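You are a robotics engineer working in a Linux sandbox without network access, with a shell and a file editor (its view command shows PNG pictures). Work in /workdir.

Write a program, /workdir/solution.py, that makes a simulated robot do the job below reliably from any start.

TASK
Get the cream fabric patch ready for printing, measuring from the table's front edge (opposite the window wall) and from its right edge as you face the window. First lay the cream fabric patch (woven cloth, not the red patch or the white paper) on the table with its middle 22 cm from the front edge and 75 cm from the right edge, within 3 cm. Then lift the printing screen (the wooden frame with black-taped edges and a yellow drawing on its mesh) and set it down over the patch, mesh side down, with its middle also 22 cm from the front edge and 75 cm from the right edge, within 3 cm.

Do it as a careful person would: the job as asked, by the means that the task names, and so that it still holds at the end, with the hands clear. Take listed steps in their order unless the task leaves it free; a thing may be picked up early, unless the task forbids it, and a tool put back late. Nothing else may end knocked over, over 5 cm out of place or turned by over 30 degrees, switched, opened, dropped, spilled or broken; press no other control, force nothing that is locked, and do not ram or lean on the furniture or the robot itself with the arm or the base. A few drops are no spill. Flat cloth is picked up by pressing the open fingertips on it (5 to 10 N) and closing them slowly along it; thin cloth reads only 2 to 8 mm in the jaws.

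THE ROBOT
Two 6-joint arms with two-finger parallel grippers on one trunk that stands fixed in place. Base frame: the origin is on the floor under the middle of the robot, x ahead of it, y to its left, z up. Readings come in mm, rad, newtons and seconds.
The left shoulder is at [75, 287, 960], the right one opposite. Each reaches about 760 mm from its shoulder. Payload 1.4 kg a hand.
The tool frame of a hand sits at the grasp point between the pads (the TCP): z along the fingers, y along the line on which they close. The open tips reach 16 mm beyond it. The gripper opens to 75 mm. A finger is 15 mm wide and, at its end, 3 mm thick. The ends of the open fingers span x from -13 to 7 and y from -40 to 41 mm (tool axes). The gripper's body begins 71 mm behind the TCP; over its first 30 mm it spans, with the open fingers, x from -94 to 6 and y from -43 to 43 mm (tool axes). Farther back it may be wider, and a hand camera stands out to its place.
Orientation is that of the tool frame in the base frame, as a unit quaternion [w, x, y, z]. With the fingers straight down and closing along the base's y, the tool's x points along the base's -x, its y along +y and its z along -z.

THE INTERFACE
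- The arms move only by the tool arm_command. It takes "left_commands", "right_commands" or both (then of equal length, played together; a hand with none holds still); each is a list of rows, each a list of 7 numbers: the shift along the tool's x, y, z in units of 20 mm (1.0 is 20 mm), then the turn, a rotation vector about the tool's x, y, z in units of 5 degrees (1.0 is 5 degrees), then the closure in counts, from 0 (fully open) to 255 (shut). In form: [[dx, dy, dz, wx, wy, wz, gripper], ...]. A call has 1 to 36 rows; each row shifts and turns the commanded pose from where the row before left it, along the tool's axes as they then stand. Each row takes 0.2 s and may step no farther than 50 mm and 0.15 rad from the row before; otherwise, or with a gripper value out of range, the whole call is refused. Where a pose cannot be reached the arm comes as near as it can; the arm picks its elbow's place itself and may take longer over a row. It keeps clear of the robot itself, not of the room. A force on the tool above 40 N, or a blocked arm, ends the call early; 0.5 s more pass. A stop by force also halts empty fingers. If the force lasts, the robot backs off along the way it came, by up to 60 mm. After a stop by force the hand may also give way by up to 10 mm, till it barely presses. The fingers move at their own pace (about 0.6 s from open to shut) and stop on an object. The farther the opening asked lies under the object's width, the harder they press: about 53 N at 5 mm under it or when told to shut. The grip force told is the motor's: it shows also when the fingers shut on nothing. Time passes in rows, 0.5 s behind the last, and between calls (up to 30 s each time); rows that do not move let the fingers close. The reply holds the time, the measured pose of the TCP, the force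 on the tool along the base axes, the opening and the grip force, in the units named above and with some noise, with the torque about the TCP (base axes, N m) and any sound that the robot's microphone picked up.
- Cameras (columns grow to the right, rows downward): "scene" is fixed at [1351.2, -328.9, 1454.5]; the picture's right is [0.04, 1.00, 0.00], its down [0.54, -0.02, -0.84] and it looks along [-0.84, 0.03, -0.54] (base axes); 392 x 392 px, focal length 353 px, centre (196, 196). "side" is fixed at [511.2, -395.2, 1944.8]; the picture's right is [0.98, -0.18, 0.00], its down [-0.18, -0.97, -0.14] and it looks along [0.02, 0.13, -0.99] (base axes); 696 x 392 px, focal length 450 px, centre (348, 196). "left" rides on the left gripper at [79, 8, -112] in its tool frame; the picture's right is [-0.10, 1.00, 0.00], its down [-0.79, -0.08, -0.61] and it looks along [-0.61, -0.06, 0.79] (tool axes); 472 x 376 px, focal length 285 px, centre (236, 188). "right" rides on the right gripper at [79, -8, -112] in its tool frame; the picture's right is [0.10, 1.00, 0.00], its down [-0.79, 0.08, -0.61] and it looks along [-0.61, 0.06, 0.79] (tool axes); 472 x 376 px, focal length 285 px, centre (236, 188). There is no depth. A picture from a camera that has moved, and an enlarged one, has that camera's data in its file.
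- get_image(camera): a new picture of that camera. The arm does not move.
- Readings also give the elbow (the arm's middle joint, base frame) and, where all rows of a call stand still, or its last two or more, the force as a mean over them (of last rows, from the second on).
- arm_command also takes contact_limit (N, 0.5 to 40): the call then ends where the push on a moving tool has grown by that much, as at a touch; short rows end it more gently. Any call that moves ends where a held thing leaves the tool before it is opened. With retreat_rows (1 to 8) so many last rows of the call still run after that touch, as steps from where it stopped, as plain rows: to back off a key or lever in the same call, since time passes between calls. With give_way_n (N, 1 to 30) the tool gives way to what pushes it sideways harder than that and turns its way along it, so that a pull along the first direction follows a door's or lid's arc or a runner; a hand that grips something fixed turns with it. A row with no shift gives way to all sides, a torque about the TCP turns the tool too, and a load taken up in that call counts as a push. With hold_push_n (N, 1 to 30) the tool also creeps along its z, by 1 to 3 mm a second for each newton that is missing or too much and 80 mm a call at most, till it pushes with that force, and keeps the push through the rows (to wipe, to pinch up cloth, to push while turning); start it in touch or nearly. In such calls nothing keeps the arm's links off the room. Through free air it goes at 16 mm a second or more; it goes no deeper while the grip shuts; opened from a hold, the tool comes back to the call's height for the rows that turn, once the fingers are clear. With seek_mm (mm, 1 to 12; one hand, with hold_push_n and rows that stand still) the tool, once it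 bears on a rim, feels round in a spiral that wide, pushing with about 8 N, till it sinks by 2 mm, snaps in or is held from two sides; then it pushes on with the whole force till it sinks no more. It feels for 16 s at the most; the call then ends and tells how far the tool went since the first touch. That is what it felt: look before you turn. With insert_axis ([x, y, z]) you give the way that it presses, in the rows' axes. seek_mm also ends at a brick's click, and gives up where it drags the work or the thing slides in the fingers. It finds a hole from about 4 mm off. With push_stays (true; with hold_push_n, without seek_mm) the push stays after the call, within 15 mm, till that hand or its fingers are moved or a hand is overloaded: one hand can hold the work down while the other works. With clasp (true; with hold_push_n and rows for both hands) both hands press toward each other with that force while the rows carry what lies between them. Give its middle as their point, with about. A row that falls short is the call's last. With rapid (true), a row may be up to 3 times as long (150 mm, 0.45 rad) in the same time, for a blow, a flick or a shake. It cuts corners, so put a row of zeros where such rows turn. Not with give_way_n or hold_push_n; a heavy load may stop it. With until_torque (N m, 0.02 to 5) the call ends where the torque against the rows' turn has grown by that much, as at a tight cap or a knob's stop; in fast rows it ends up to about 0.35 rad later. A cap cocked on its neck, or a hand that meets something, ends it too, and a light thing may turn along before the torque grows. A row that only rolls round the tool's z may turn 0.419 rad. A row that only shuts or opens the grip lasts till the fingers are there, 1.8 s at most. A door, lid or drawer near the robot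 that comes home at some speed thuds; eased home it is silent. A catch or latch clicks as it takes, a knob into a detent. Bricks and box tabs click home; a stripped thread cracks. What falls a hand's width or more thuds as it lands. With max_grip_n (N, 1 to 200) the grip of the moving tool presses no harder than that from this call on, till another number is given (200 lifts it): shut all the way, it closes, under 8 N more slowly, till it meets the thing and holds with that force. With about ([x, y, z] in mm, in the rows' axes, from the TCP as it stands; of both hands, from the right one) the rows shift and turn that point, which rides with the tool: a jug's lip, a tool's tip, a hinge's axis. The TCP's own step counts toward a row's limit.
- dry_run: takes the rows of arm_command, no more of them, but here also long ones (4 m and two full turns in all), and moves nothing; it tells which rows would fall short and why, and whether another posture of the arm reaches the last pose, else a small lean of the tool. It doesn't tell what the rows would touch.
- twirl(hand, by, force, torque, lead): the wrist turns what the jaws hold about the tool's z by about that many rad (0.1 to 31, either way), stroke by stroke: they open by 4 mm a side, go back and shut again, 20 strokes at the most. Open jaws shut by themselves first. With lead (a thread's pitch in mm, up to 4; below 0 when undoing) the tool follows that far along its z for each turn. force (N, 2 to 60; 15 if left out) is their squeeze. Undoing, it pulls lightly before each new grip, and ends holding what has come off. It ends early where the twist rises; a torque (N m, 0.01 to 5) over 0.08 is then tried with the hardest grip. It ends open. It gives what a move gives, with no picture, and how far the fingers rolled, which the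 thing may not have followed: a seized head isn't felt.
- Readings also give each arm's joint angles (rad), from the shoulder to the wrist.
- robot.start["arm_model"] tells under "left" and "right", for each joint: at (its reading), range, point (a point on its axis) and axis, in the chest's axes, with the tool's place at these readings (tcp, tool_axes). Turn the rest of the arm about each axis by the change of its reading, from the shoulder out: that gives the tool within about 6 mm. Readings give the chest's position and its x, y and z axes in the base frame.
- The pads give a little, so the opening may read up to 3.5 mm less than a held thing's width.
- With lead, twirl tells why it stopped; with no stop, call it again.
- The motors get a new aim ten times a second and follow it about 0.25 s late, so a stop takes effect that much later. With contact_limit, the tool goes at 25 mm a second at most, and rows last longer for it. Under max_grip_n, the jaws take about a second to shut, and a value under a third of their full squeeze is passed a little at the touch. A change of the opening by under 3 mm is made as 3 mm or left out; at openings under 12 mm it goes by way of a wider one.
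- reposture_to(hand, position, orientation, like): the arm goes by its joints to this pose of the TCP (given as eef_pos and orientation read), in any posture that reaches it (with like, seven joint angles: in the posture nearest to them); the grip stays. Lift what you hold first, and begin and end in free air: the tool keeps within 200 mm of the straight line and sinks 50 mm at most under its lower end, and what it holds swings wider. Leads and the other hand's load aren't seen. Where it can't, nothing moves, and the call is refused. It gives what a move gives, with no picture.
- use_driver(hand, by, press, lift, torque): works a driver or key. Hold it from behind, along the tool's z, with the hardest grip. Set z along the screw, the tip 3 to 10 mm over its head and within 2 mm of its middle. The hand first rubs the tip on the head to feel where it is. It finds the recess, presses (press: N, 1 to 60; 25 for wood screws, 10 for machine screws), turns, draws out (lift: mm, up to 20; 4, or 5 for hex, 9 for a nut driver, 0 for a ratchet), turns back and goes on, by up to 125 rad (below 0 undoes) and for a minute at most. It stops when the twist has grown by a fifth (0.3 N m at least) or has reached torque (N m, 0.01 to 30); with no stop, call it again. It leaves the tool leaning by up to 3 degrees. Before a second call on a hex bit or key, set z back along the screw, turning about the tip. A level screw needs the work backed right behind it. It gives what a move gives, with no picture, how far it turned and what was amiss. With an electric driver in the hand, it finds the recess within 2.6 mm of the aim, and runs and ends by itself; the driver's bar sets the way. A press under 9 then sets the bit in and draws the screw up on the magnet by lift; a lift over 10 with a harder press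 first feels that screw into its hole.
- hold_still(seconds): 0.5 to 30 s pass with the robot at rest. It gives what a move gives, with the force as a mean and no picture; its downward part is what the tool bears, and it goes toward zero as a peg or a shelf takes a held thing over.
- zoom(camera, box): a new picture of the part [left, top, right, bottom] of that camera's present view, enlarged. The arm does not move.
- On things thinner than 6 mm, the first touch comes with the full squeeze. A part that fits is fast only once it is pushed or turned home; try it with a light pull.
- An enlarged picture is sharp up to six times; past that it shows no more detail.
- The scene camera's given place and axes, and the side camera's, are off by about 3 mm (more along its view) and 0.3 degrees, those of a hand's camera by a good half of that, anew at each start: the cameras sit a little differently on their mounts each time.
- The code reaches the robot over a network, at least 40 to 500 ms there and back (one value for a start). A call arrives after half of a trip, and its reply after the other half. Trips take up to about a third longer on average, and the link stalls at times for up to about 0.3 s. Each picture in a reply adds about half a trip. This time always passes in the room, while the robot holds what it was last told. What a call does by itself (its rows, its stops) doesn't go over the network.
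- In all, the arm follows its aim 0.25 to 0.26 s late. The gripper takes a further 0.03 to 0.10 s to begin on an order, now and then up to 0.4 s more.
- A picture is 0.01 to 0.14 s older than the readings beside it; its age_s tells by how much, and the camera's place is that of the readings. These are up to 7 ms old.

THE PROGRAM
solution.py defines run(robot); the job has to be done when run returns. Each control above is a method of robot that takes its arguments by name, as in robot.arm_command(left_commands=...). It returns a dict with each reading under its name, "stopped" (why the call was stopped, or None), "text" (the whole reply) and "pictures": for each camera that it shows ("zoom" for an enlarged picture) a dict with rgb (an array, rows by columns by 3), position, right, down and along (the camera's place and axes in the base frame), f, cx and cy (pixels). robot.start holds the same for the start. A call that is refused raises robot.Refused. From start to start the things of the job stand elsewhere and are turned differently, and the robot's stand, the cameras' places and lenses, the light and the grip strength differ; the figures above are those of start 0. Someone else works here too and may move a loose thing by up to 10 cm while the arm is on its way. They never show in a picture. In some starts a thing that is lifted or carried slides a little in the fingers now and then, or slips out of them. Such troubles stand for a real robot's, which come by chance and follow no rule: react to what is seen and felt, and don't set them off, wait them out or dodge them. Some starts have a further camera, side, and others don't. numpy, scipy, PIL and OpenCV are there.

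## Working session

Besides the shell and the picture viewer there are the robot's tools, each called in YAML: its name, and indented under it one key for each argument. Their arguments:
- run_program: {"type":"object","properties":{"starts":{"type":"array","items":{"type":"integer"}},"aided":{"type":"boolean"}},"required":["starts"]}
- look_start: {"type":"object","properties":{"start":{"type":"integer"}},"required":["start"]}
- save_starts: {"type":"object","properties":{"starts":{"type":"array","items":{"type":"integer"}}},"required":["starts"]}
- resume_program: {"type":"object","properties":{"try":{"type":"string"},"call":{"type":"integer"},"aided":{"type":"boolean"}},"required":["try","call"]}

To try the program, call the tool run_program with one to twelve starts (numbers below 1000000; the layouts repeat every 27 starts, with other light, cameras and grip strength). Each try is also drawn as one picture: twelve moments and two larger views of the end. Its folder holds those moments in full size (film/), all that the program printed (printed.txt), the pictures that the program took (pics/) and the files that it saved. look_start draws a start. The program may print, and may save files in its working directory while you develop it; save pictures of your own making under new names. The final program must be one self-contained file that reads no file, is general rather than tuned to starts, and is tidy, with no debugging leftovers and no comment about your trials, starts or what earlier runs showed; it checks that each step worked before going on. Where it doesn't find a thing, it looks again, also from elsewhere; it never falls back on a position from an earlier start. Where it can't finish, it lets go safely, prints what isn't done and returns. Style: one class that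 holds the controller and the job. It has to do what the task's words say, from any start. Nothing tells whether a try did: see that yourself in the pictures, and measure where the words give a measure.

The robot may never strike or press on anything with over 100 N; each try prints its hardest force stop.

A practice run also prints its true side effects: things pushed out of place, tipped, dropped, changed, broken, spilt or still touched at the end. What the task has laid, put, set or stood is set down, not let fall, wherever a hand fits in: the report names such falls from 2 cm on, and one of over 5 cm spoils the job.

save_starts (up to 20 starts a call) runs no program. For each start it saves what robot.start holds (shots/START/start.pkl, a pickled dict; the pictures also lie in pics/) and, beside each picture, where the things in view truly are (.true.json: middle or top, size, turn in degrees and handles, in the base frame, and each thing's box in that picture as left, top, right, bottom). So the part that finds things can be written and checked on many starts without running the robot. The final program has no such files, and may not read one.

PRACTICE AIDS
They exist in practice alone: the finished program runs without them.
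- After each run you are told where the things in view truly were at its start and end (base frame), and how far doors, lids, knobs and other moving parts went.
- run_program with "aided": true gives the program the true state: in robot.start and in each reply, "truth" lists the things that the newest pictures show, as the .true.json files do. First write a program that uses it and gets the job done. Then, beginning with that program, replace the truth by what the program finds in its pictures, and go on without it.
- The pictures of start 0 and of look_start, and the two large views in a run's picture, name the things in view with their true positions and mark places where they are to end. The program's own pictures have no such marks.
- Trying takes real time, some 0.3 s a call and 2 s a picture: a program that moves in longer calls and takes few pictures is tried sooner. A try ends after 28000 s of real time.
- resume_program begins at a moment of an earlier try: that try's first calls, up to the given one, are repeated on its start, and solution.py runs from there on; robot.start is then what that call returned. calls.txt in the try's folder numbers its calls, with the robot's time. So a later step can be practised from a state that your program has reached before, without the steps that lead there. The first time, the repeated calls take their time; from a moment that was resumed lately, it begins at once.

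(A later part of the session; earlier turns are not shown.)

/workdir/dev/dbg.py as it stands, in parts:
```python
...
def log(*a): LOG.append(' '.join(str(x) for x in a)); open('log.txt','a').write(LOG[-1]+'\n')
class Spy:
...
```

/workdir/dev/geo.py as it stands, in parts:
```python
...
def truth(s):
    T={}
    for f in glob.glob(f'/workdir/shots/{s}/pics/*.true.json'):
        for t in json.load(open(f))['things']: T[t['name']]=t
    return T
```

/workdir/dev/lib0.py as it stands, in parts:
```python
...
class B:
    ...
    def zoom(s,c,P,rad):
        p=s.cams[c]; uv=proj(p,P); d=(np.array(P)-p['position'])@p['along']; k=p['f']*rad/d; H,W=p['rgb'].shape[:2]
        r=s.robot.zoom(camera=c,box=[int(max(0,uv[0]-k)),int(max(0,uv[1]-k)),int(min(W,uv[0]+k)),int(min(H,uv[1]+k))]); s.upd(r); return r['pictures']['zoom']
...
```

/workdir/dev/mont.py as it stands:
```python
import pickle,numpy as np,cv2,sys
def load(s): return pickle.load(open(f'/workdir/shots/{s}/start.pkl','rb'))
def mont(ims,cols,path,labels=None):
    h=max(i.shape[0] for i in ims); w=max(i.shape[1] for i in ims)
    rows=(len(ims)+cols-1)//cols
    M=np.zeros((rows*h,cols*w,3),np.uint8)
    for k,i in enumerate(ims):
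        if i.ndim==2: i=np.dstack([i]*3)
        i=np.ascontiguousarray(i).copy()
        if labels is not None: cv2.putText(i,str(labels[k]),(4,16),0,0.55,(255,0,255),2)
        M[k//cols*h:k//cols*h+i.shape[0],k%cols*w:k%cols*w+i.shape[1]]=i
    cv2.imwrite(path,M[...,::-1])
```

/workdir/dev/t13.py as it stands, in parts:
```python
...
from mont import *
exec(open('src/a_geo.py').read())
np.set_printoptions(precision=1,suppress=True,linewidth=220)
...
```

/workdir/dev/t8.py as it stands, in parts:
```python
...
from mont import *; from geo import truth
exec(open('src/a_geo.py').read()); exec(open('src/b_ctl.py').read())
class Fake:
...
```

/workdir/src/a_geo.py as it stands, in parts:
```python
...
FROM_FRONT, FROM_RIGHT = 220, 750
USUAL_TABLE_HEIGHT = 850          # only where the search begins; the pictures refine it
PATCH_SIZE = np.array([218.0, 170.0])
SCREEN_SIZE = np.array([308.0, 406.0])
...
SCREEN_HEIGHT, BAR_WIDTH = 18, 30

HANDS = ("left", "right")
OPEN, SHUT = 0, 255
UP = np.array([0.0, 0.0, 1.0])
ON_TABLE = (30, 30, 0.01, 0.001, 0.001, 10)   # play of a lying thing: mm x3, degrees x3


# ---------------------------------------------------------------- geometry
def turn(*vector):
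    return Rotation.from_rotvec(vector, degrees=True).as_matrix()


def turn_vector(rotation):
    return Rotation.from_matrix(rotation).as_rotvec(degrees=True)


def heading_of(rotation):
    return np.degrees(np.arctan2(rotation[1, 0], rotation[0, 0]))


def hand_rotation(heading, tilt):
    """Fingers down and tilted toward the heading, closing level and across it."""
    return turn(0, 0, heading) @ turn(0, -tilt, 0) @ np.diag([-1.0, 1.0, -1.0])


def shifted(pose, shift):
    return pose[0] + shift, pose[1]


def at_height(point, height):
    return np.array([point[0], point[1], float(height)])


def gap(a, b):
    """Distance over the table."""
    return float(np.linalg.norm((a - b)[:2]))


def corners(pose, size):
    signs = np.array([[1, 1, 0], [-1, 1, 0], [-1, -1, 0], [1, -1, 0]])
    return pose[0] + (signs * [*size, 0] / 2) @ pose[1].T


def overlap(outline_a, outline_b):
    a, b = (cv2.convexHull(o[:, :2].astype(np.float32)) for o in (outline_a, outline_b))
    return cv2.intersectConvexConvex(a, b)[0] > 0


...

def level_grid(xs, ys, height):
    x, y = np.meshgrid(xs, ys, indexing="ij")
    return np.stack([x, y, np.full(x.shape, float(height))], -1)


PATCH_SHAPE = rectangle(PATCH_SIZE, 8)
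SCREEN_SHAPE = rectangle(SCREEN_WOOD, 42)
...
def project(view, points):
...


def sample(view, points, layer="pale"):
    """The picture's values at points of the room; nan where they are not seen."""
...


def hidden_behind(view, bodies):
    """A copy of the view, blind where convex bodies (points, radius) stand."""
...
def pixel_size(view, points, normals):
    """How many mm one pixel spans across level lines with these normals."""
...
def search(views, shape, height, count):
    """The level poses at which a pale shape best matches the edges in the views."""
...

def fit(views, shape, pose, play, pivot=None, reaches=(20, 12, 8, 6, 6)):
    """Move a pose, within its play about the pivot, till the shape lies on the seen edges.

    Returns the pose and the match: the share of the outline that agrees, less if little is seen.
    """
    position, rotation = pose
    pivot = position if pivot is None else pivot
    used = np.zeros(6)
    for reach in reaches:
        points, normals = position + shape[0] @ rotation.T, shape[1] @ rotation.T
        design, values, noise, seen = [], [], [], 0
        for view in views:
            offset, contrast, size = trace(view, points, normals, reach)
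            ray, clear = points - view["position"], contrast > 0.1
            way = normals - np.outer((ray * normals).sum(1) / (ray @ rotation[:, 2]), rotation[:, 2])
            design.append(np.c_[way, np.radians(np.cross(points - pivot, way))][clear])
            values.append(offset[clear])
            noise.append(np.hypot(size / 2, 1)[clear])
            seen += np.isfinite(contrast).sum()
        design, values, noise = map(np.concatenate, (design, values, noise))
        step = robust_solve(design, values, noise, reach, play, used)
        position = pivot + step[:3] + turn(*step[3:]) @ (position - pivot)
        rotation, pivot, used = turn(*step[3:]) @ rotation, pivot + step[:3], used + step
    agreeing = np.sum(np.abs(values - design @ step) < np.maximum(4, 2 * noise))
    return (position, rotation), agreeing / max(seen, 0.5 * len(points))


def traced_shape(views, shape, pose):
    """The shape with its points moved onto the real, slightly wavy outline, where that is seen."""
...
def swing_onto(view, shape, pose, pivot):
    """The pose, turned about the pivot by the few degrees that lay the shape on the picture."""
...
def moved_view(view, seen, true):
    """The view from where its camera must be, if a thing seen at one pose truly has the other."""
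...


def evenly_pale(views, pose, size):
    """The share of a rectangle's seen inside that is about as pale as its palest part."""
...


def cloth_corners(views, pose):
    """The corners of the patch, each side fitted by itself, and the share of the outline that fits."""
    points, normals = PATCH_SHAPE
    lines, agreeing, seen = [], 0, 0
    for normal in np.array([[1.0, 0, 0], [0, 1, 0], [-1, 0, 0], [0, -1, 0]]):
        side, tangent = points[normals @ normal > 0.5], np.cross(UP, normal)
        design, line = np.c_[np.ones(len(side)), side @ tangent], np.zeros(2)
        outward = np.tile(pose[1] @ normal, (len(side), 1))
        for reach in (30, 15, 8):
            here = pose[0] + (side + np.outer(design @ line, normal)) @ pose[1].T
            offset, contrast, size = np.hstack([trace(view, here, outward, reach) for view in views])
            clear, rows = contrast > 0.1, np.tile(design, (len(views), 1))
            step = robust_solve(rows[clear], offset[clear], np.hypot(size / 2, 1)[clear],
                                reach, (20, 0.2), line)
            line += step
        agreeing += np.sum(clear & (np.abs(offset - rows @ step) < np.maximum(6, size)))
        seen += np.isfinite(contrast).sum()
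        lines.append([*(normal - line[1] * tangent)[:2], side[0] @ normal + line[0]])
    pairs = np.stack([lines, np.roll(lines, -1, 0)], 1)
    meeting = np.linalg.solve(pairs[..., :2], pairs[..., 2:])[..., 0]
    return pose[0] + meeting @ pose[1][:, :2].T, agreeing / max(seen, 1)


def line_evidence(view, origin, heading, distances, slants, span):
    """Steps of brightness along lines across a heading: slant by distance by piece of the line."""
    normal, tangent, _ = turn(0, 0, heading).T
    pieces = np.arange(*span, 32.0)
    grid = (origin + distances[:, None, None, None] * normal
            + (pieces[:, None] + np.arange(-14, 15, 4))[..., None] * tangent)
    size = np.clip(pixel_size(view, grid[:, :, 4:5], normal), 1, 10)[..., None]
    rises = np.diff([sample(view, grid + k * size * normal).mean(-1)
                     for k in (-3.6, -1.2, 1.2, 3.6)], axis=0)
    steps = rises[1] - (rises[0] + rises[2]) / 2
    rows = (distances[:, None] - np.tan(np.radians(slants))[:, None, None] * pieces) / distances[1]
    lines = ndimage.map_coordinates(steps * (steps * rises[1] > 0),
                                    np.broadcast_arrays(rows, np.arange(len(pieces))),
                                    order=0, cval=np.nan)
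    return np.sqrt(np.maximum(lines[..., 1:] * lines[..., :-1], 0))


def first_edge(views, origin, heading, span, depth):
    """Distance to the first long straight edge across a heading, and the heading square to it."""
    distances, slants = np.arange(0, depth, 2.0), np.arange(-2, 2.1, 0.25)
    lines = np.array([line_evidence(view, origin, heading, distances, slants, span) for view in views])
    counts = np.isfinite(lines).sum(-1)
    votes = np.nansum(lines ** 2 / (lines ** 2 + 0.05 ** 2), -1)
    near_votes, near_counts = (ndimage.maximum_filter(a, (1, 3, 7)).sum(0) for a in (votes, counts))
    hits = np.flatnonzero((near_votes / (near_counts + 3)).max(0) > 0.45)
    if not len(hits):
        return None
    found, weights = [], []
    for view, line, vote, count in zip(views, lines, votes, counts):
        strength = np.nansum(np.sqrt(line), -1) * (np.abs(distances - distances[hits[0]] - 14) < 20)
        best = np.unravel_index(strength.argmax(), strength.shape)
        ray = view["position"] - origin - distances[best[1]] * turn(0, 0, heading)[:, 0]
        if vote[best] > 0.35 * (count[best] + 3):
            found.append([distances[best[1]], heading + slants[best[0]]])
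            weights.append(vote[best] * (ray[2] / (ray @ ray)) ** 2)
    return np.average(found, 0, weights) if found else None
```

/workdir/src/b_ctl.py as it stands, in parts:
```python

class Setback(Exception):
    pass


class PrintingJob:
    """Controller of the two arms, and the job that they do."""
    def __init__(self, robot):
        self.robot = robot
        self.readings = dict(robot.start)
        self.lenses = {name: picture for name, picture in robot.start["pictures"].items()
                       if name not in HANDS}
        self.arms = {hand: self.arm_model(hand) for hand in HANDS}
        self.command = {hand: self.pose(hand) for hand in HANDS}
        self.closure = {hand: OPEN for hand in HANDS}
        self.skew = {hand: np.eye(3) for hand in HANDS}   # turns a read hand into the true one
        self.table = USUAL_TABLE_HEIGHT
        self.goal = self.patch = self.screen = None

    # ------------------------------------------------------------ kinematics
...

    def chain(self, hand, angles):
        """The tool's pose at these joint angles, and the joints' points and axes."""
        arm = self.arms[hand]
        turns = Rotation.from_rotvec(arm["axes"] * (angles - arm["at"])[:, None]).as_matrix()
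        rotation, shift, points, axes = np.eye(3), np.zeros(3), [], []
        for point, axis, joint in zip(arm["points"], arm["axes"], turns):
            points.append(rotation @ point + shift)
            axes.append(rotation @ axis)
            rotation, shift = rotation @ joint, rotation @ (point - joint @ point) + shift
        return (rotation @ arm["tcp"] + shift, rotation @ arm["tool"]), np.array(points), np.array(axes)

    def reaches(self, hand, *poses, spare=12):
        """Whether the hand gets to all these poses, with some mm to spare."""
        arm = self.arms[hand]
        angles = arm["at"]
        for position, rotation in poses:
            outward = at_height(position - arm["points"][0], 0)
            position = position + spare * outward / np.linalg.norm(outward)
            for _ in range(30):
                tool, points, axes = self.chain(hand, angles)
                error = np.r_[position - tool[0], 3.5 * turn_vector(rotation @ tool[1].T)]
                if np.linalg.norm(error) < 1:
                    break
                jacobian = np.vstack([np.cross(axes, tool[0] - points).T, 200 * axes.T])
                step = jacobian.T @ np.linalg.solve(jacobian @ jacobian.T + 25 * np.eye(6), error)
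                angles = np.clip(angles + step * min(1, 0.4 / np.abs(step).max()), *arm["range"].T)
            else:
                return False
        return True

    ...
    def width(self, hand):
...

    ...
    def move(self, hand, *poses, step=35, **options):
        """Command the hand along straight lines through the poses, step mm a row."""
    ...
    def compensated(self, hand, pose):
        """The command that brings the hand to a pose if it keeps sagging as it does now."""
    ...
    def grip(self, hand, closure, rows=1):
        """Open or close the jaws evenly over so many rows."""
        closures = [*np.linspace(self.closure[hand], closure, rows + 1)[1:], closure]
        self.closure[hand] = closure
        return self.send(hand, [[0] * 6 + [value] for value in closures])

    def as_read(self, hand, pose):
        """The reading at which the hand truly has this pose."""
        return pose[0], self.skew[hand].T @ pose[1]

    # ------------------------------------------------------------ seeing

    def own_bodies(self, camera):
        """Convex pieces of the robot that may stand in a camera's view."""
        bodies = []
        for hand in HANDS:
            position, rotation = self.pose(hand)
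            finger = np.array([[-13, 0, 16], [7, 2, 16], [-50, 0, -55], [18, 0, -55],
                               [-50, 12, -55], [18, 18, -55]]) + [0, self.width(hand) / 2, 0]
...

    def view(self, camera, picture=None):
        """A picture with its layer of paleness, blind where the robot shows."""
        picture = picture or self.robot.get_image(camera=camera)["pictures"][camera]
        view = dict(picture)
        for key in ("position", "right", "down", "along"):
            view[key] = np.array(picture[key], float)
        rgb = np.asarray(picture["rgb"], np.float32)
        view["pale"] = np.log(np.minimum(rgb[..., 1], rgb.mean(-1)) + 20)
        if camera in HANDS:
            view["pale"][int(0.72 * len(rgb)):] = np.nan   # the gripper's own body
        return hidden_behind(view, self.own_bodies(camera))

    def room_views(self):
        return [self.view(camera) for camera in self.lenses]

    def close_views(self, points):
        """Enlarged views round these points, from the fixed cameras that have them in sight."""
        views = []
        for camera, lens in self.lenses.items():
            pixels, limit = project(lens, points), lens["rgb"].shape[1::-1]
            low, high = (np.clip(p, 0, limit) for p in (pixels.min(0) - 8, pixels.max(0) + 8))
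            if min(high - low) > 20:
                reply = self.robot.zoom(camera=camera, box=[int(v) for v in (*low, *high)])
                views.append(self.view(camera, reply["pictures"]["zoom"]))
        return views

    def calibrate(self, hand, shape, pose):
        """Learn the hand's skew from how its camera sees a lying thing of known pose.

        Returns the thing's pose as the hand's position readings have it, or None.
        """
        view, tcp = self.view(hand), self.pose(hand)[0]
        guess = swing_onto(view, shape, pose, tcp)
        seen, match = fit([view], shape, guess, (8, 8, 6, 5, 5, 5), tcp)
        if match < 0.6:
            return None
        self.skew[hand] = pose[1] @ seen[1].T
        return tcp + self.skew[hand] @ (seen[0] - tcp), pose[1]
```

View /workdir/dev/v/a.png

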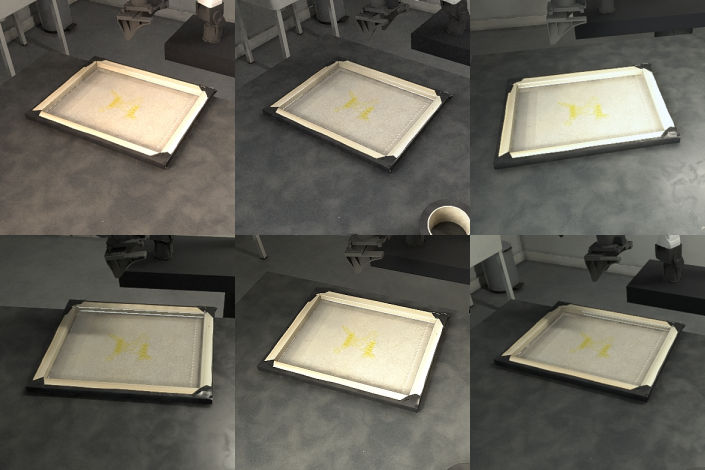

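```bash
cd /workdir && python3 - <<'E'
s=open('src/a_geo.py').read()
s=s.replace('''def fit(views, shape, pose, play, pivot=None, reaches=(20, 12, 8, 6, 6)):
    """Move a pose, within its play about the pivot, till the shape lies on the seen edges.

    Returns the pose and the match: the share of the outline that agrees, less if little is seen.
    """''','''def fit(views, shape, pose, play, pivot=None):
    """Move a pose, within its play about the pivot, till the shape lies on the seen edges.

    Returns the pose and the match: the share of the seen outline that agrees with the shape.
    """''').replace("    for reach in reaches:\n        points, normals = position","    for reach in (20, 12, 8, 6, 6):\n        points, normals = position").replace("agreeing / max(seen, 0.5 * len(points))","agreeing / max(seen, 0.25 * len(points))")
s=s.replace('''def at_height(''','''def direction(heading):
    return turn(0, 0, heading)[:, 0]


def bearing(start, end):
    return np.degrees(np.arctan2(end[1] - start[1], end[0] - start[0]))


def at_height(''')
s=s.replace('''def overlap(''','''def screen_body(pose):
    top = corners(pose, SCREEN_SIZE)
    return np.vstack([top, top - SCREEN_HEIGHT * pose[1][:, 2]])


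def handle(pose):
    """The middle of the top of the screen's near bar."""
    return pose[0] - pose[1][:, 0] * (SCREEN_SIZE[0] - BAR_WIDTH) / 2


def overlap(''')
i=s.index('def first_edge')
s=s[:i]+'''def first_edge(view, origin, heading, span, depth):
    """Distance to the first long straight edge across a heading, and the heading square to it."""
    normal, tangent, _ = turn(0, 0, heading).T
    distances, pieces = np.arange(0, depth, 2.0), np.arange(*span, 32.0)
    grid = (origin + distances[:, None, None, None] * normal
            + (pieces[:, None] + np.arange(-14, 15, 4))[..., None] * tangent)
    size = np.clip(pixel_size(view, grid[:, :, 4:5], normal), 1.5, 10)[..., None]
    rises = np.diff([sample(view, grid + k * size * normal).mean(-1)
                     for k in (-3.6, -1.2, 1.2, 3.6)], axis=0)
    steps = rises[1] - (rises[0] + rises[2]) / 2
    slants = np.arange(-2, 2.1, 0.25)
    rows = (distances[:, None] - np.tan(np.radians(slants))[:, None, None] * pieces) / 2
    lines = ndimage.map_coordinates(steps * (steps * rises[1] > 0),
                                    np.broadcast_arrays(rows, np.arange(len(pieces))),
                                    order=0, cval=np.nan)
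    lines = np.sqrt(np.maximum(lines[..., 1:] * lines[..., :-1], 0))   # neighbours must agree
    quality = np.nansum(lines ** 2 / (lines ** 2 + 0.05 ** 2), -1) / (np.isfinite(lines).sum(-1) + 2)
    hits = np.flatnonzero(quality.max(0) > 0.45)
    if not len(hits):
        return None
    strength = np.nansum(np.sqrt(lines), -1) * (quality > 0.45)
    slant, distance = np.unravel_index(strength[:, :hits[0] + 10].argmax(), (len(slants), min(hits[0] + 10, len(distances))))
    return distances[distance], heading + slants[slant]


def agreed_edge(views, *where):
    """The edge on which most views agree, and how many do. Lines on the floor lie farther out."""
    edges = np.array([edge for edge in (first_edge(view, *where) for view in views) if edge])
    if not len(edges):
        return None, 0
    edges = edges[np.argsort(edges[:, 0])]
    alike = np.abs(edges[:, :1] - edges[:, 0]) < 18
    group = edges[alike[alike.sum(1).argmax()]]
    return np.median(group, 0), len(group)

'''
i=s.index('def line_evidence'); k=s.index('def first_edge'); s=s[:i]+s[k:]
open('src/a_geo.py','w').write(s)

s=open('src/b_ctl.py').read()
s=s.replace('''class Setback(Exception):
    pass


''','')
s=s.replace('''        self.table = USUAL_TABLE_HEIGHT
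        self.goal = self.patch = self.screen = None
''','''        self.alignment = {}                               # fixed camera: (seen pose, true pose)
        self.table = USUAL_TABLE_HEIGHT
        self.goal = self.patch = self.screen = None
        self.patch_laid = False
''')
i=s.index('    def as_read')
s=s[:i]+'''    def settle(self, hand, pose, **options):
        """Move to a pose, making up for the sag of the soft joints."""
        return self.move(hand, self.compensated(hand, pose), **options)

    def as_read(self, hand, position, rotation):
        """The reading at which the hand truly has this pose."""
        return position, self.skew[hand].T @ rotation

    def rise(self, hand):
        """Lift the fingertips straight off whatever lies on the table."""
        position, rotation = self.pose(hand)
        if position[2] < self.table + 70:
            self.move(hand, (at_height(position, self.table + 75), rotation), step=12)

    def travel(self, hand, pose):
        """Take the empty hand to a pose, well above the things on the table."""
        self.rise(hand)
        self.closure[hand] = OPEN
        if not self.move(hand, pose) and gap(self.pose(hand)[0], pose[0]) > 30:
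            x, y, z, w = Rotation.from_matrix(pose[1]).as_quat().tolist()
            self.readings.update(self.robot.reposture_to(
                hand=hand, position=pose[0].tolist(), orientation=[w, x, y, z]))
            self.command[hand] = pose

    def rest(self, hand):
        """Draw the hand back, clear of the work and of the other arm."""
        place = at_height(self.shoulder(hand) + [190, 0, 0], self.table + 160)
        if gap(self.pose(hand)[0], place) > 30:
            self.travel(hand, (place, hand_rotation(0, 5)))

    def press(self, hand, pose, depth):
        """Lower the fingertips till the table holds them depth mm above their command."""
        # Tilted fingers creep forward as the wrist gives, so the command is drawn back.
        position = pose[0] + 0.8 * depth * at_height(pose[1][:, 2], 0)
        position = pose[0] - (position - pose[0])
        height = pose[0][2]
        for _ in range(4):
            self.move(hand, (at_height(position, height - depth), pose[1]), step=5)
            height = self.pose(hand)[0][2]
            if abs(height - self.command[hand][0][2] - depth) < 4:
                break
        return height

'''+s[s.index('    # ------------------------------------------------------------ seeing'):]
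s=s.replace('''    def chain(self''','''    def shoulder(self, hand):
        return self.arms[hand]["points"][0]

    def chain(self''').replace('position - arm["points"][0], 0','position - self.shoulder(hand), 0')
i=s.index('    def view(self')
s=s[:i]+'''    def view(self, camera, picture=None):
        """A picture with its layer of paleness, blind where the robot shows."""
        picture = picture or self.robot.get_image(camera=camera)["pictures"][camera]
        rgb = picture["rgb"].astype(np.float32)
        view = dict(picture, name=camera, pale=np.log(np.minimum(rgb[..., 1], rgb.mean(-1)) + 20))
        if camera in HANDS:
            view["pale"][int(0.72 * len(rgb)):] = np.nan   # the gripper's own body
        return self.aligned(hidden_behind(view, self.own_bodies(camera)))

    def aligned(self, view):
        return moved_view(view, *self.alignment[view["name"]]) if view["name"] in self.alignment else view

    def room_views(self):
        return [self.view(camera) for camera in self.lenses]

    def close_views(self, pose, size):
        """Enlarged views of a level rectangle, from the fixed cameras that have it in sight."""
        views = []
        for camera, lens in self.lenses.items():
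            pixels, limit = project(lens, corners(pose, size)), lens["rgb"].shape[1::-1]
            low, high = (np.clip(p, 0, limit) for p in (pixels.min(0) - 8, pixels.max(0) + 8))
            if min(high - low) > 20:
                reply = self.robot.zoom(camera=camera, box=[int(v) for v in (*low, *high)])
                views.append(self.view(camera, reply["pictures"]["zoom"]))
        return views

    def look_toward(self, hand, point, tilt):
        """Hold the hand's camera over the table so that it sees this point."""
        heading, height = bearing(self.shoulder(hand), point), self.table + 160 + 3 * tilt
        rotation = hand_rotation(heading, tilt)
        distance = np.clip(gap(point, self.shoulder(hand)) - 150 - 3.5 * tilt, 170, 300 + 3 * tilt)
        self.travel(hand, (at_height(self.shoulder(hand) + distance * direction(heading), height), rotation))

    def hand_looks(self, hand):
        """The hand's view, once for each skew that the hand may have."""
        view, tcp = self.view(hand), self.pose(hand)[0]
        for roll, pitch in [(0, 0), (3, 3), (-3, 3), (3, -3), (-3, -3)]:
            yield [moved_view(view, (tcp, np.eye(3)), (tcp, turn(roll, pitch, 0) @ self.skew[hand]))]

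    def looks(self, last, size):
        """Sets of views in which to seek a thing, from the quickest look to the most laborious."""
        if last is None:
            yield [self.view(camera, picture) for camera, picture in self.lenses.items()]
        else:
            yield self.close_views(last, size + 200)
            yield from self.hand_looks(min(HANDS, key=lambda hand: gap(self.pose(hand)[0], last[0])))
        for hand in HANDS:
            self.rest(hand)
        yield self.room_views()
        for heading in (0, -35, 35):
            for hand in HANDS:
                self.look_toward(hand, self.shoulder(hand) + 550 * direction(heading), 25)
                yield from self.hand_looks(hand)
                self.rest(hand)

    def register(self, hand, shape, pose, play=(8, 8, 8, 5, 5, 5)):
        """Find a thing of known pose in the hand's camera, whose own pose is only roughly read.

        Returns the view, the thing's pose in it and the match.
        """
        view, tcp = self.view(hand), self.pose(hand)[0]
        return view, *fit([view], shape, swing_onto(view, shape, pose, tcp), play, tcp)

    # ------------------------------------------------------------ finding

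    def find_screen(self):
        """Update the pose of the lying screen; returns the views that show it."""
        for views in self.looks(self.screen, SCREEN_SIZE):
            for score, pose in search(views, SCREEN_SHAPE, self.table + SCREEN_HEIGHT, 2):
                pose, match = fit(views, SCREEN_SHAPE, pose, (30, 30, 6, 1, 1, 10))
                if score > 0.45 and match > 0.5 and yellow_inside(views, pose):
                    self.screen = pose[0], turn(0, 0, heading_of(pose[1]))
                    return views
        raise RuntimeError("the printing screen is not to be seen")

    def patch_in(self, views):
        """The pose of the evenly pale rectangle that best passes for the patch, or None."""
        best, best_pose = 0.2, None
        for score, pose in search(views, PATCH_SHAPE, self.table + 1, 5):
            outline, match = cloth_corners(views, pose)
            along = outline[0] - outline[1] + outline[3] - outline[2]
            pose = outline.mean(0), turn(0, 0, bearing(np.zeros(2), along))
            size = area(outline) / PATCH_SIZE.prod()
            score *= match * evenly_pale(views, pose, PATCH_SIZE * 0.9) ** 3 * (0.55 < size < 1.12)
            if score > best and min(gap(pose[0], self.shoulder(hand)) for hand in HANDS) < 760:
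                best, best_pose, self.patch_outline = score, pose, outline
        return best_pose

    def find_patch(self):
        """Update the pose and the outline of the patch; returns the views that show it."""
        for views in self.looks(self.patch, PATCH_SIZE):
            views = [hidden_behind(view, [(screen_body(self.screen), 6)]) for view in views]
            pose = self.patch_in(views)
            if pose:
                self.patch = pose
                return views
        raise RuntimeError("the cream patch is not to be seen")

    def align_cameras(self):
        """Take the table's height from the screen's size, and make the fixed cameras agree on it."""
        poses, weights = {}, []
        for view in self.close_views(self.screen, SCREEN_SIZE + 40):
            pose, match = fit([view], SCREEN_SHAPE, self.screen, (30, 30, 40, 0.001, 0.001, 10))
            if match > 0.7:
                ray = view["position"] - pose[0]
                poses[view["name"]] = pose
                weights.append((ray[2] / (ray @ ray)) ** 2)
        if poses:
            middle = np.average([pose[0] for pose in poses.values()], 0, weights)
            self.alignment = {name: (pose, (middle, pose[1])) for name, pose in poses.items()}
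            self.screen, self.table = (middle, self.screen[1]), middle[2] - SCREEN_HEIGHT

    def edge_view(self, hand, point, tilt, shape, pose):
        """The hand's view toward a point, placed by a known thing in it; empty if that fails."""
        self.look_toward(hand, point, tilt)
        view, seen, match = self.register(hand, shape, pose)
        return [moved_view(view, seen, pose)] if match > 0.6 else []

    def measure_goal(self):
        """Find the table's front and right edges, and from them the place."""
        views = []
        for aside in (130, 260, 0):
            fixed = self.find_screen()
            self.find_patch()
            fresh = (self.edge_view("left", self.patch[0], 0, PATCH_SHAPE, self.patch)
                     + self.edge_view("right", self.screen[0] - [0, aside, 0], 25,
                                      traced_shape(fixed, SCREEN_SHAPE, self.screen), self.screen)
                     + self.room_views())
            things = [(screen_body(self.screen), 10), (corners(self.patch, PATCH_SIZE), 10)]
            views = [view for view in views if view["name"] in HANDS]
            views += [hidden_behind(view, things) for view in fresh]
            both = np.array([self.screen[0], self.patch[0]])
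            origin = np.array([both[:, 0].min(), both[:, 1].mean(), self.table])
            half = np.ptp(both[:, 1]) / 2 + 350
            front, front_votes = agreed_edge(views, origin, 180, (-half, half), 450)
            if not front_votes:
                continue
            outward, rightward, _ = turn(0, 0, front[1]).T
            origin = origin + (front[0] - FROM_FRONT) * outward
            origin = origin + rightward * ((both - origin) @ rightward).max()
            right, right_votes = agreed_edge(views, origin, front[1] + 90, (-200, 500), 700)
            if right_votes:
                self.goal = origin + (right[0] - FROM_RIGHT) * rightward, turn(0, 0, front[1] - 180)
                if min(front_votes, right_votes) > 1:
                    return
        if self.goal is None:
            raise RuntimeError("the table's front and right edges are not to be seen")

'''
open('src/b_ctl.py','w').write(s)
s=open('src/a_geo.py').read()
s=s.replace('''def cloth_corners(''','''def yellow_inside(views, pose):
    """Whether the middle of a frame shows a drawing that is yellower than the mesh round it."""
    spots = pose[0] + level_grid(*[np.arange(-80, 81, 4.0)] * 2, -SCREEN_HEIGHT) @ pose[1].T
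    for view in views:
        rgb = view["rgb"].astype(np.float32) + 20
        yellow = sample(dict(view, yellow=1 - rgb[..., 2] / rgb[..., 1] + 0 * view["pale"]), spots, "yellow")
        yellow = yellow[np.isfinite(yellow)]
        if len(yellow) > 100 and np.percentile(yellow, 97) - np.median(yellow) > 0.04:
            return True
    return False


def cloth_corners(''').replace('''def overlap(''','''def area(outline):
    return cv2.contourArea(outline[:, :2].astype(np.float32))


def overlap(''')
open('src/a_geo.py','w').write(s)
E
cat > src/c_job.py <<'E'
    # ------------------------------------------------------------ the patch

    def plan_on_patch(self, offsets, shift):
        """Hand, rotation, offset from the patch's middle and the most of the shift within reach.

        The offsets, toward the hand's shoulder, are tried in their order.
        """
        for share in np.arange(1, 0.25, -0.1):
            for back in offsets:
                for tilt in (15, 20, 25, 30, 35):
                    for hand in HANDS:
                        ends = [self.patch[0], self.patch[0] + share * shift]
                        heading = bearing(self.shoulder(hand),
                                          max(ends, key=lambda end: gap(end, self.shoulder(hand))))
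                        rotation, offset = hand_rotation(heading, tilt), -back * direction(heading)
                        if self.reaches(hand, *((at_height(end + offset, self.table + CARRY_CLOTH), rotation)
                                                for end in ends)):
                            return hand, rotation, offset, share * shift
        return None

    def press_on_patch(self, hand, rotation, offset):
        """Set both open fingertips level on the patch; None if it has been moved meanwhile.

        Returns the pose of the hand on the cloth, as it reads.
        """
        self.rest(other(hand))
        planned, ahead = self.patch[0], at_height(rotation[:, 2], 0)
        hover = planned - 120 * ahead / np.linalg.norm(ahead)
        self.travel(hand, (at_height(hover, self.table + 150), rotation))
        views = self.find_patch()
        if gap(self.patch[0], planned) > 15 or gap(self.pose(hand)[0], hover) > 30:
            return None
        shape = outline_shape(self.patch_outline, self.patch)
        _, seen, match = self.register(hand, traced_shape(views, shape, self.patch), self.patch)
        middle, tcp = self.patch[0], self.pose(hand)[0]
        if match > 0.55:
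            self.skew[hand] = self.patch[1] @ seen[1].T
            middle = tcp + self.skew[hand] @ (seen[0] - tcp)
        pose = self.as_read(hand, middle + offset + FINGERTIP * UP, rotation)
        self.move(hand, shifted(pose, 35 * UP))
        self.find_patch()
        if gap(self.patch[0], planned) > 20 or gap(self.pose(hand)[0], pose[0]) > 30:
            return None
        return at_height(pose[0], self.press(hand, pose, cloth_depth(rotation))), pose[1]

    def leave_patch(self, hand):
        """Lift the open fingers off the cloth and draw them back out of the view."""
        self.rise(hand)
        position, rotation = self.pose(hand)
        ahead = at_height(rotation[:, 2], 0)
        self.travel(hand, (at_height(position - 130 * ahead / np.linalg.norm(ahead), self.table + 150), rotation))

    def carry_patch(self, hand, rotation, offset, shift):
        """Pinch the patch up by its middle, carry it low and spread it out again."""
        pose = self.press_on_patch(hand, rotation, offset)
        if pose is None:
            return False
        self.grip(hand, SHUT, rows=12)
        lifted = shifted(pose, (CARRY_CLOTH - FINGERTIP) * UP)
        held = self.width(hand) > 0.8 and self.move(hand, lifted, step=6) and self.width(hand) > 0.8
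        if held:
            self.move(hand, shifted(lifted, shift), step=12)
            pose = at_height(self.command[hand][0], pose[0][2]), pose[1]
        # Opened under the same light pressure, the fingertips undo the fold that they made.
        self.press(hand, pose, cloth_depth(rotation))
        self.grip(hand, OPEN, rows=12)
        self.leave_patch(hand)
        self.patch = at_height(pose[0] - offset, self.table + 1), self.patch[1]
        return held

    def slide_patch(self, hand, rotation, offset, shift):
        """Draw the patch over the table under both fingertips."""
        if self.press_on_patch(hand, rotation, offset) is None:
            return
        end = shifted(self.pose(hand), shift)
        self.settle(hand, end, step=6)
        self.settle(hand, (at_height(end[0], self.pose(hand)[0][2]), self.pose(hand)[1]), step=6)
        self.leave_patch(hand)
        self.patch = shifted(self.patch, shift)

    def lay_patch(self):
        """Bring the patch flat to the place."""
        for attempt in range(10):
            self.find_patch()
            shift = at_height(self.goal[0] - self.patch[0], 0)
            miss, flatness = np.linalg.norm(shift), area(self.patch_outline) / PATCH_SIZE.prod()
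            if miss < 10 + 1.5 * attempt and flatness > 0.94 - 0.01 * attempt:
                return
            plan = miss > 70 and self.plan_on_patch((0, 15), shift)
            if plan:
                self.carry_patch(*plan)
                continue
            plan = self.plan_on_patch((0, 20, 40, 60), shift)
            if not plan:
                raise RuntimeError("the patch lies out of reach")
            self.slide_patch(*plan)
        raise RuntimeError("the patch does not lie flat at its place")

    # ------------------------------------------------------------ the screen

    def grasp_pose(self, screen, tilt):
        """The hand on the near bar, with one finger inside the frame and the tips on the table."""
        return (handle(screen) + (FINGERTIP - SCREEN_HEIGHT) * UP,
                hand_rotation(heading_of(screen[1]) + 90, tilt))

    def can_hold(self, screen, tilt):
        """Whether the hand reaches the screen here, empty and also sagging under it."""
        position, rotation = self.grasp_pose(screen, tilt)
        laden = position + (CARRY_SCREEN + 20) * UP + 15 * screen[1][:, 0], turn(0, -8, 0) @ rotation
        return self.reaches("right", (position + 45 * UP, rotation), laden, spare=8)

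    def plan_screen(self, target):
        """The tilt of the grip and where to carry the screen with it: if need be, not all the way."""
        for stop in (target, self.beside(), shifted(self.beside(), -60 * self.goal[1][:, 0])):
            for tilt in (10, 15, 5, 20, 0, 25, 30):
                if gap(stop[0], self.screen[0]) > 10 + 50 * (stop is not target) \
                        and self.can_hold(self.screen, tilt) and self.can_hold(stop, tilt):
                    return tilt, stop
        return None

    def beside(self):
        """The screen's pose next to the place, where it leaves the patch in view."""
        return shifted(self.goal, self.goal[1] @ [-15, -BESIDE, SCREEN_HEIGHT])

    def take_screen(self, tilt):
        """Grip the near bar; returns the hand's pose with the screen lying level in it, or None."""
        hand, planned = "right", self.screen
        self.rest("left")
        position, rotation = self.grasp_pose(planned, tilt)
        self.travel(hand, (position + 100 * UP - 60 * direction(bearing(self.shoulder(hand), position)), rotation))
        self.move(hand, (position + 50 * UP, rotation))
        self.find_screen()
        if gap(self.screen[0], planned[0]) > 15 or gap(self.pose(hand)[0], position) > 30:
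            return None
        position, rotation = self.grasp_pose(self.screen, tilt)
        tcp = self.pose(hand)[0]
        _, seen, match = self.register(hand, SCREEN_SHAPE, self.screen, (10, 5, 5, 3, 3, 4))
        if match > 0.5:
            across = self.screen[1][:, 0]
            position = position + across * np.clip((handle(seen) - handle(self.screen)) @ across, -15, 15)
            rotation = turn(0, 0, heading_of(seen[1]) - heading_of(self.screen[1])) @ rotation
        height = self.press(hand, (position, rotation), 14)
        self.move(hand, (at_height(position, height - 4), rotation), step=6)
        self.grip(hand, SHUT, rows=4)
        if not self.holds_bar():
            self.release(hand)
            return None
        for _ in range(2):   # let the bar set the hand straight
            self.move(hand, self.pose(hand), step=5)
        return self.pose(hand)

    def holds_bar(self):
        return abs(self.width("right") - BAR_WIDTH) < 6

    def release(self, hand):
        self.grip(hand, OPEN, rows=3)
        self.rise(hand)

    def hand_for(self, screen):
        """The hand's pose that gives the held screen this pose."""
        hand, held = self.pose("right"), self.screen
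        rotation = screen[1] @ held[1].T
        return screen[0] + rotation @ (hand[0] - held[0]), rotation @ hand[1]

    def guide_screen(self, screen, step):
        """Move the held screen to a pose; False if it leaves the fingers."""
        before = self.pose("right")
        self.settle("right", self.hand_for(screen), step=step)
        after = self.pose("right")
        rotation = after[1] @ before[1].T
        self.screen = after[0] + rotation @ (self.screen[0] - before[0]), rotation @ self.screen[1]
        return self.holds_bar()

    def watch_screen(self, play):
        """Correct the pose of the held screen by the fixed cameras."""
        views = self.close_views(self.screen, SCREEN_SIZE + 80)
        pose, match = fit(views, SCREEN_SHAPE, self.screen, play, handle(self.screen))
        if match > 0.5:
            self.screen = pose
        return match > 0.5

    def carry_screen(self, stop):
        """Lift the gripped screen a little, carry it level to the stop and set it down."""
        hand = "right"
        self.watch_screen(ON_TABLE)
        flex = turn(*LOAD_FLEX * self.screen[1][:, 1])
        self.screen = handle(self.screen) + flex @ (self.screen[0] - handle(self.screen)), flex @ self.screen[1]
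        lying = at_height(handle(self.screen), self.table + SCREEN_HEIGHT) + 139 * direction(heading_of(self.screen[1])), turn(0, 0, heading_of(self.screen[1]))
        for height in (0.6, 1, 1):
            if not self.guide_screen(shifted(lying, height * CARRY_SCREEN * UP), 5):
                return
        self.watch_screen(IN_HAND)
        ahead = self.goal[1][:, 0]
        corner = lying[0] + ahead * min(0, (stop[0] - lying[0]) @ ahead)
        for place in (corner, stop[0], stop[0]):
            if not self.guide_screen((place + CARRY_SCREEN * UP, stop[1]), 12):
                return
        self.watch_screen(IN_HAND)
        for height in (15, 8):
            if not self.guide_screen(shifted(stop, height * UP), 5):
                return
        self.watch_screen(IN_HAND)
        self.guide_screen(shifted(stop, 4 * UP), 4)
        # As the table takes the weight the joints spring back, so the command gives up its lead.
        position, rotation = self.hand_for(stop)
        self.move(hand, (position - 4 * UP, turn(*LOAD_FLEX * stop[1][:, 1]) @ rotation), step=3)
        self.screen = stop
        self.watch_screen(ON_TABLE)

    def bring_screen(self, target):
        for attempt in range(7):
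            self.find_screen()
            if gap(self.screen[0], target[0]) < 14 + 1.5 * attempt:
                return
            plan = self.plan_screen(target)
            if not plan:
                raise RuntimeError("the screen lies out of reach")
            if self.take_screen(plan[0]):
                self.carry_screen(plan[1])
                self.release("right")
        raise RuntimeError("the screen does not lie at its place")

    # ------------------------------------------------------------ the job

    def work(self):
        self.find_screen()
        self.align_cameras()
        self.measure_goal()
        self.lay_patch()
        self.bring_screen(shifted(self.goal, self.goal[1] @ [0, -8, SCREEN_HEIGHT]))
        for hand in HANDS:
            self.rest(hand)
E
python3 - <<'E'
s=open('/workdir/src/a_geo.py').read()
s=s.replace('''HANDS = ("left", "right")''','''FINGERTIP = 17                    # height of the TCP when the tips touch the table
CARRY_CLOTH = 50                  # height of the TCP while it carries the patch
CARRY_SCREEN = 30                 # room under the carried screen
BESIDE = 330                      # from the place to the middle of the screen waiting next to it
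LOAD_FLEX = 3                     # how far the screen's weight bends the hand, unseen by the joints

HANDS = ("left", "right")''').replace('''degrees x3
''','''degrees x3
IN_HAND = (10, 10, 3, 2, 3, 4)                # play of the held screen
''',1)
s=s.replace('''def level_grid(''','''def outline_shape(outline, pose):
    """The patch's shape, stretched so that its corners are those of the outline."""
    plain = corners((np.zeros(3), np.eye(3)), PATCH_SIZE)[:, :2]
    local = ((outline - pose[0]) @ pose[1])[:, :2]
    warp = cv2.getPerspectiveTransform(plain.astype(np.float32), local.astype(np.float32))
    points = cv2.perspectiveTransform(PATCH_SHAPE[0][None, :, :2], warp)[0]
    return np.c_[points, np.zeros(len(points))], PATCH_SHAPE[1]


def cloth_depth(rotation):
    """How far under the cloth to command the fingertips for 5 to 10 N: a stretched arm is softer."""
    return 14 + 25 * np.linalg.norm(rotation[:2, 2])


def other(hand):
    return HANDS[hand == "left"]


def level_grid(''')
open('/workdir/src/a_geo.py','w').write(s)
s=open('/workdir/dev/dbg.py').read()
s+='''
def spy_on(names):
    for n in names:
        def wrap(f,n=n):
            def g(self,*a,**k):
                r=f(self,*a,**k); T=self.robot.truth; o=''
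                P=lambda p: f"{p[0]} {turn_vector(p[1])}"
                def err(name,p):
                    return f" err {p[0]-np.array(T[name]['centre'])-(9*UP if 'scr' in name else 0)}" if name in T else ''
                if n in('find_screen','watch_screen','align_cameras'): o=P(self.screen)+err('printing screen',self.screen)+(f' ok={r}' if n=='watch_screen' else '')
                if n=='find_patch': o=P(self.patch)+err('fabric patch',self.patch)+f" area {area(self.patch_outline)/PATCH_SIZE.prod():.2f} by {[v['name'] for v in r]}"
                if n=='measure_goal':
                    o=P(self.goal)
                    if 'work table' in T: t=T['work table']['centre']; o+=f" err {self.goal[0]-[t[0]-445,t[1]-16,850]}"
                if n=='register': E=a[2][1]@r[1][1].T; tcp=self.pose(a[0])[0]; o=f"{a[0]} m {r[2]:.2f} skew {turn_vector(E)} d {tcp+E@(r[1][0]-tcp)-a[2][0]}"
                if n=='plan_on_patch': o=r and f"{r[0]} tilt {np.degrees(np.arccos(-r[1][2,2])):.0f} off {r[2]} shift {r[3]} of {a[1]}"
                if n=='plan_screen': o=r and f"tilt {r[0]} stop {r[1][0]}"
                if n in('carry_patch','take_screen'): o=bool(r)
                log(f'{n}: {o}'); return r
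            return g
        setattr(PrintingJob,n,wrap(getattr(PrintingJob,n)))
spy_on([n for n in 'find_screen watch_screen align_cameras find_patch measure_goal register plan_on_patch plan_screen carry_patch slide_patch take_screen carry_screen smooth_patch draw_screen'.split() if hasattr(PrintingJob,n)])
_fe=first_edge
def first_edge(view,*a):
    r=_fe(view,*a); log('   edge',view['name'],round(a[1]),r and (a[0]+r[0]*direction(a[1])).round(),r and float(r[1])); return r
'''
open('/workdir/dev/dbg.py','w').write(s)
E
cat > dev/main.py <<'E'
def run(robot):
    spy=Spy(robot,HIDE); j=spy.job=PrintingJob(spy)
    try: j.work()
    except RuntimeError as e: print('FAILED',e); log('FAILED',e)
    j.room_views()
E
cat > dev/mk.sh <<'E'
#!/bin/bash
# usage: mk.sh HIDE(True/False) [tail]
cd /workdir; (cat src/a_geo.py src/b_ctl.py src/c_job.py dev/dbg.py; echo "HIDE=$1"; cat ${2:-dev/main.py}) > solution.py; python3 -m py_compile solution.py
E
chmod +x dev/mk.sh; dev/mk.sh False
cat > dev/t14.py <<'E'
import sys,os,time; sys.path.insert(0,'dev')
from mont import *; from geo import truth
exec(open('src/a_geo.py').read()+open('src/b_ctl.py').read())
np.set_printoptions(precision=2,suppress=True,linewidth=220)
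S=sorted(int(x) for x in os.listdir('shots'))[int(sys.argv[1])::int(sys.argv[2])]
class Fake:
    def __init__(s,d): s.start=d
for cams in(['scene'],['scene','side']):
  E=[]
  for s in S:
    d=load(s); T=truth(s); d['pictures']={k:v for k,v in d['pictures'].items() if k in cams}; j=PrintingJob(Fake(d))
    try:
        j.find_screen(); j.find_patch()
    except Exception as e: print(s,cams,'miss',j.screen is not None); continue
    e=[gap(j.screen[0],np.array(T['printing screen']['centre'])),gap(j.patch[0],np.array(T['fabric patch']['centre'])),area(j.patch_outline)/218/170]; E.append(e)
    if max(e)>20: print(s,cams,e,j.patch[0])
  print(cams,np.mean(E,0),np.min(E,0),np.max(E,0))
E
export OMP_NUM_THREADS=1 OPENBLAS_NUM_THREADS=1; time (python3 dev/t14.py 0 2 & python3 dev/t14.py 1 2; wait)
```

```text
['scene'] [5.79 6.55 1.01] [1.02 0.64 0.99] [14.92 16.73  1.07]
['scene', 'side'] [3.68 3.77 1.01] [0.57 0.32 0.95] [ 7.17 10.26  1.08]
['scene'] [6.08 6.56 1.01] [0.48 0.08 0.98] [16.94 16.61  1.06]
['scene', 'side'] [4.1  3.88 1.01] [0.26 0.33 0.94] [9.24 9.34 1.07]
real	1m22.191s
user	2m38.697s
sys	0m3.290s
```

run_program:
  starts: [0,6,7]
  aided: true

```text
start 0: the program ran to its end; ended at 150 s after 89 calls; force stops 0; side effects: none; picture: runs/012_start0/film.png
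truly, at the start (base frame, mm): fabric patch middle [501.0, 171.0, 851.0], its own corners [[387.0, 90.0, 851.0], [605.0, 79.0, 851.0], [614.0, 249.0, 851.0], [396.0, 259.0, 851.0]], 100% lying open; work table middle [1015.0, 4.0, 425.0], turned -90.0 degrees; printing screen middle [618.0, -456.0, 859.0], turned -90.0 degrees
truly, at the end (base frame, mm): fabric patch middle [577.0, -14.0, 850.0], its own corners [[458.0, -81.0, 850.0], [671.0, -115.0, 850.0], [694.0, 53.0, 850.0], [482.0, 84.0, 850.0]], 100% lying open; work table middle [1015.0, 4.0, 425.0], turned -90.0 degrees; printing screen middle [571.0, -19.0, 860.0], turned -90.0 degrees

start 6: the program ran to its end; ended at 24 s after 26 calls; force stops 0; side effects: none; picture: runs/012_start6/film.png
truly, at the start (base frame, mm): fabric patch middle [551.0, 121.0, 851.0], its own corners [[437.0, 40.0, 851.0], [655.0, 29.0, 851.0], [664.0, 199.0, 851.0], [446.0, 209.0, 851.0]], 100% lying open; work table middle [1065.0, -46.0, 425.0], turned -90.0 degrees; printing screen middle [682.0, -440.0, 859.0], turned -90.0 degrees
truly, at the end (base frame, mm): fabric patch middle [551.0, 121.0, 851.0], its own corners [[437.0, 40.0, 851.0], [655.0, 29.0, 851.0], [664.0, 199.0, 851.0], [446.0, 209.0, 851.0]], 100% lying open; work table middle [1065.0, -46.0, 425.0], turned -90.0 degrees; printing screen middle [682.0, -440.0, 859.0], turned -90.0 degrees; long tape strip middle [739.0, 285.0, 857.0], its own corners [[709.0, 423.0, 860.0], [722.0, 149.0, 883.0], [769.0, 149.0, 874.0], [757.0, 424.0, 864.0]], 100% lying open; short tape strip middle [796.0, 220.0, 855.0], its own corners [[787.0, 275.0, 851.0], [782.0, 167.0, 866.0], [806.0, 166.0, 863.0], [811.0, 274.0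, 852.0]], 100% lying open; release paper middle [785.0, 285.0, 859.0], its own corners [[695.0, 436.0, 863.0], [709.0, 134.0, 893.0], [876.0, 134.0, 862.0], [863.0, 436.0, 887.0]], 100% lying open; short tape strip middle [838.0, 220.0, 852.0], its own corners [[818.0, 272.0, 852.0], [836.0, 165.0, 860.0], [859.0, 168.0, 857.0], [841.0, 276.0, 852.0]], 100% lying open; short tape strip middle [792.0, 355.0, 854.0], its own corners [[773.0, 407.0, 861.0], [787.0, 299.0, 852.0], [811.0, 302.0, 851.0], [797.0, 409.0, 865.0]], 100% lying open; short tape strip middle [834.0, 354.0, 856.0], its own corners [[824.0, 408.0, 868.0], [820.0, 300.0, 851.0], [844.0, 299.0, 851.0], [847.0, 406.0, 871.0]], 100% lying open; ink jar middle [930.0, 65.0, 895.0], turned -100.0 degrees; jar lid middle [930.0, 65.0, 936.0], turned -100.0 degrees; cloth tape roll middle [905.0, -65.0, 874.0], turned -90.0 degrees; ink spatula middle [965.0, 230.0, 857.0], turned 82.0 degrees
FAILED the patch lies out of reach

start 7: the program ran to its end; ended at 147 s after 97 calls; force stops 0; side effects: none; picture: runs/012_start7/film.png
truly, at the start (base frame, mm): fabric patch middle [551.0, 221.0, 851.0], its own corners [[437.0, 140.0, 851.0], [655.0, 129.0, 851.0], [664.0, 299.0, 851.0], [446.0, 309.0, 851.0]], 100% lying open; work table middle [1065.0, 54.0, 425.0], turned -90.0 degrees; printing screen middle [540.0, -408.0, 859.0], turned -90.0 degrees
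truly, at the end (base frame, mm): fabric patch middle [609.0, 56.0, 860.0], its own corners [[518.0, 53.0, 851.0], [694.0, -23.0, 851.0], [636.0, 92.0, 851.0], [543.0, 136.0, 853.0]], 57% lying open; work table middle [1065.0, 54.0, 425.0], turned -90.0 degrees; printing screen middle [540.0, -408.0, 859.0], turned -90.0 degrees
FAILED the patch does not lie flat at its place
```

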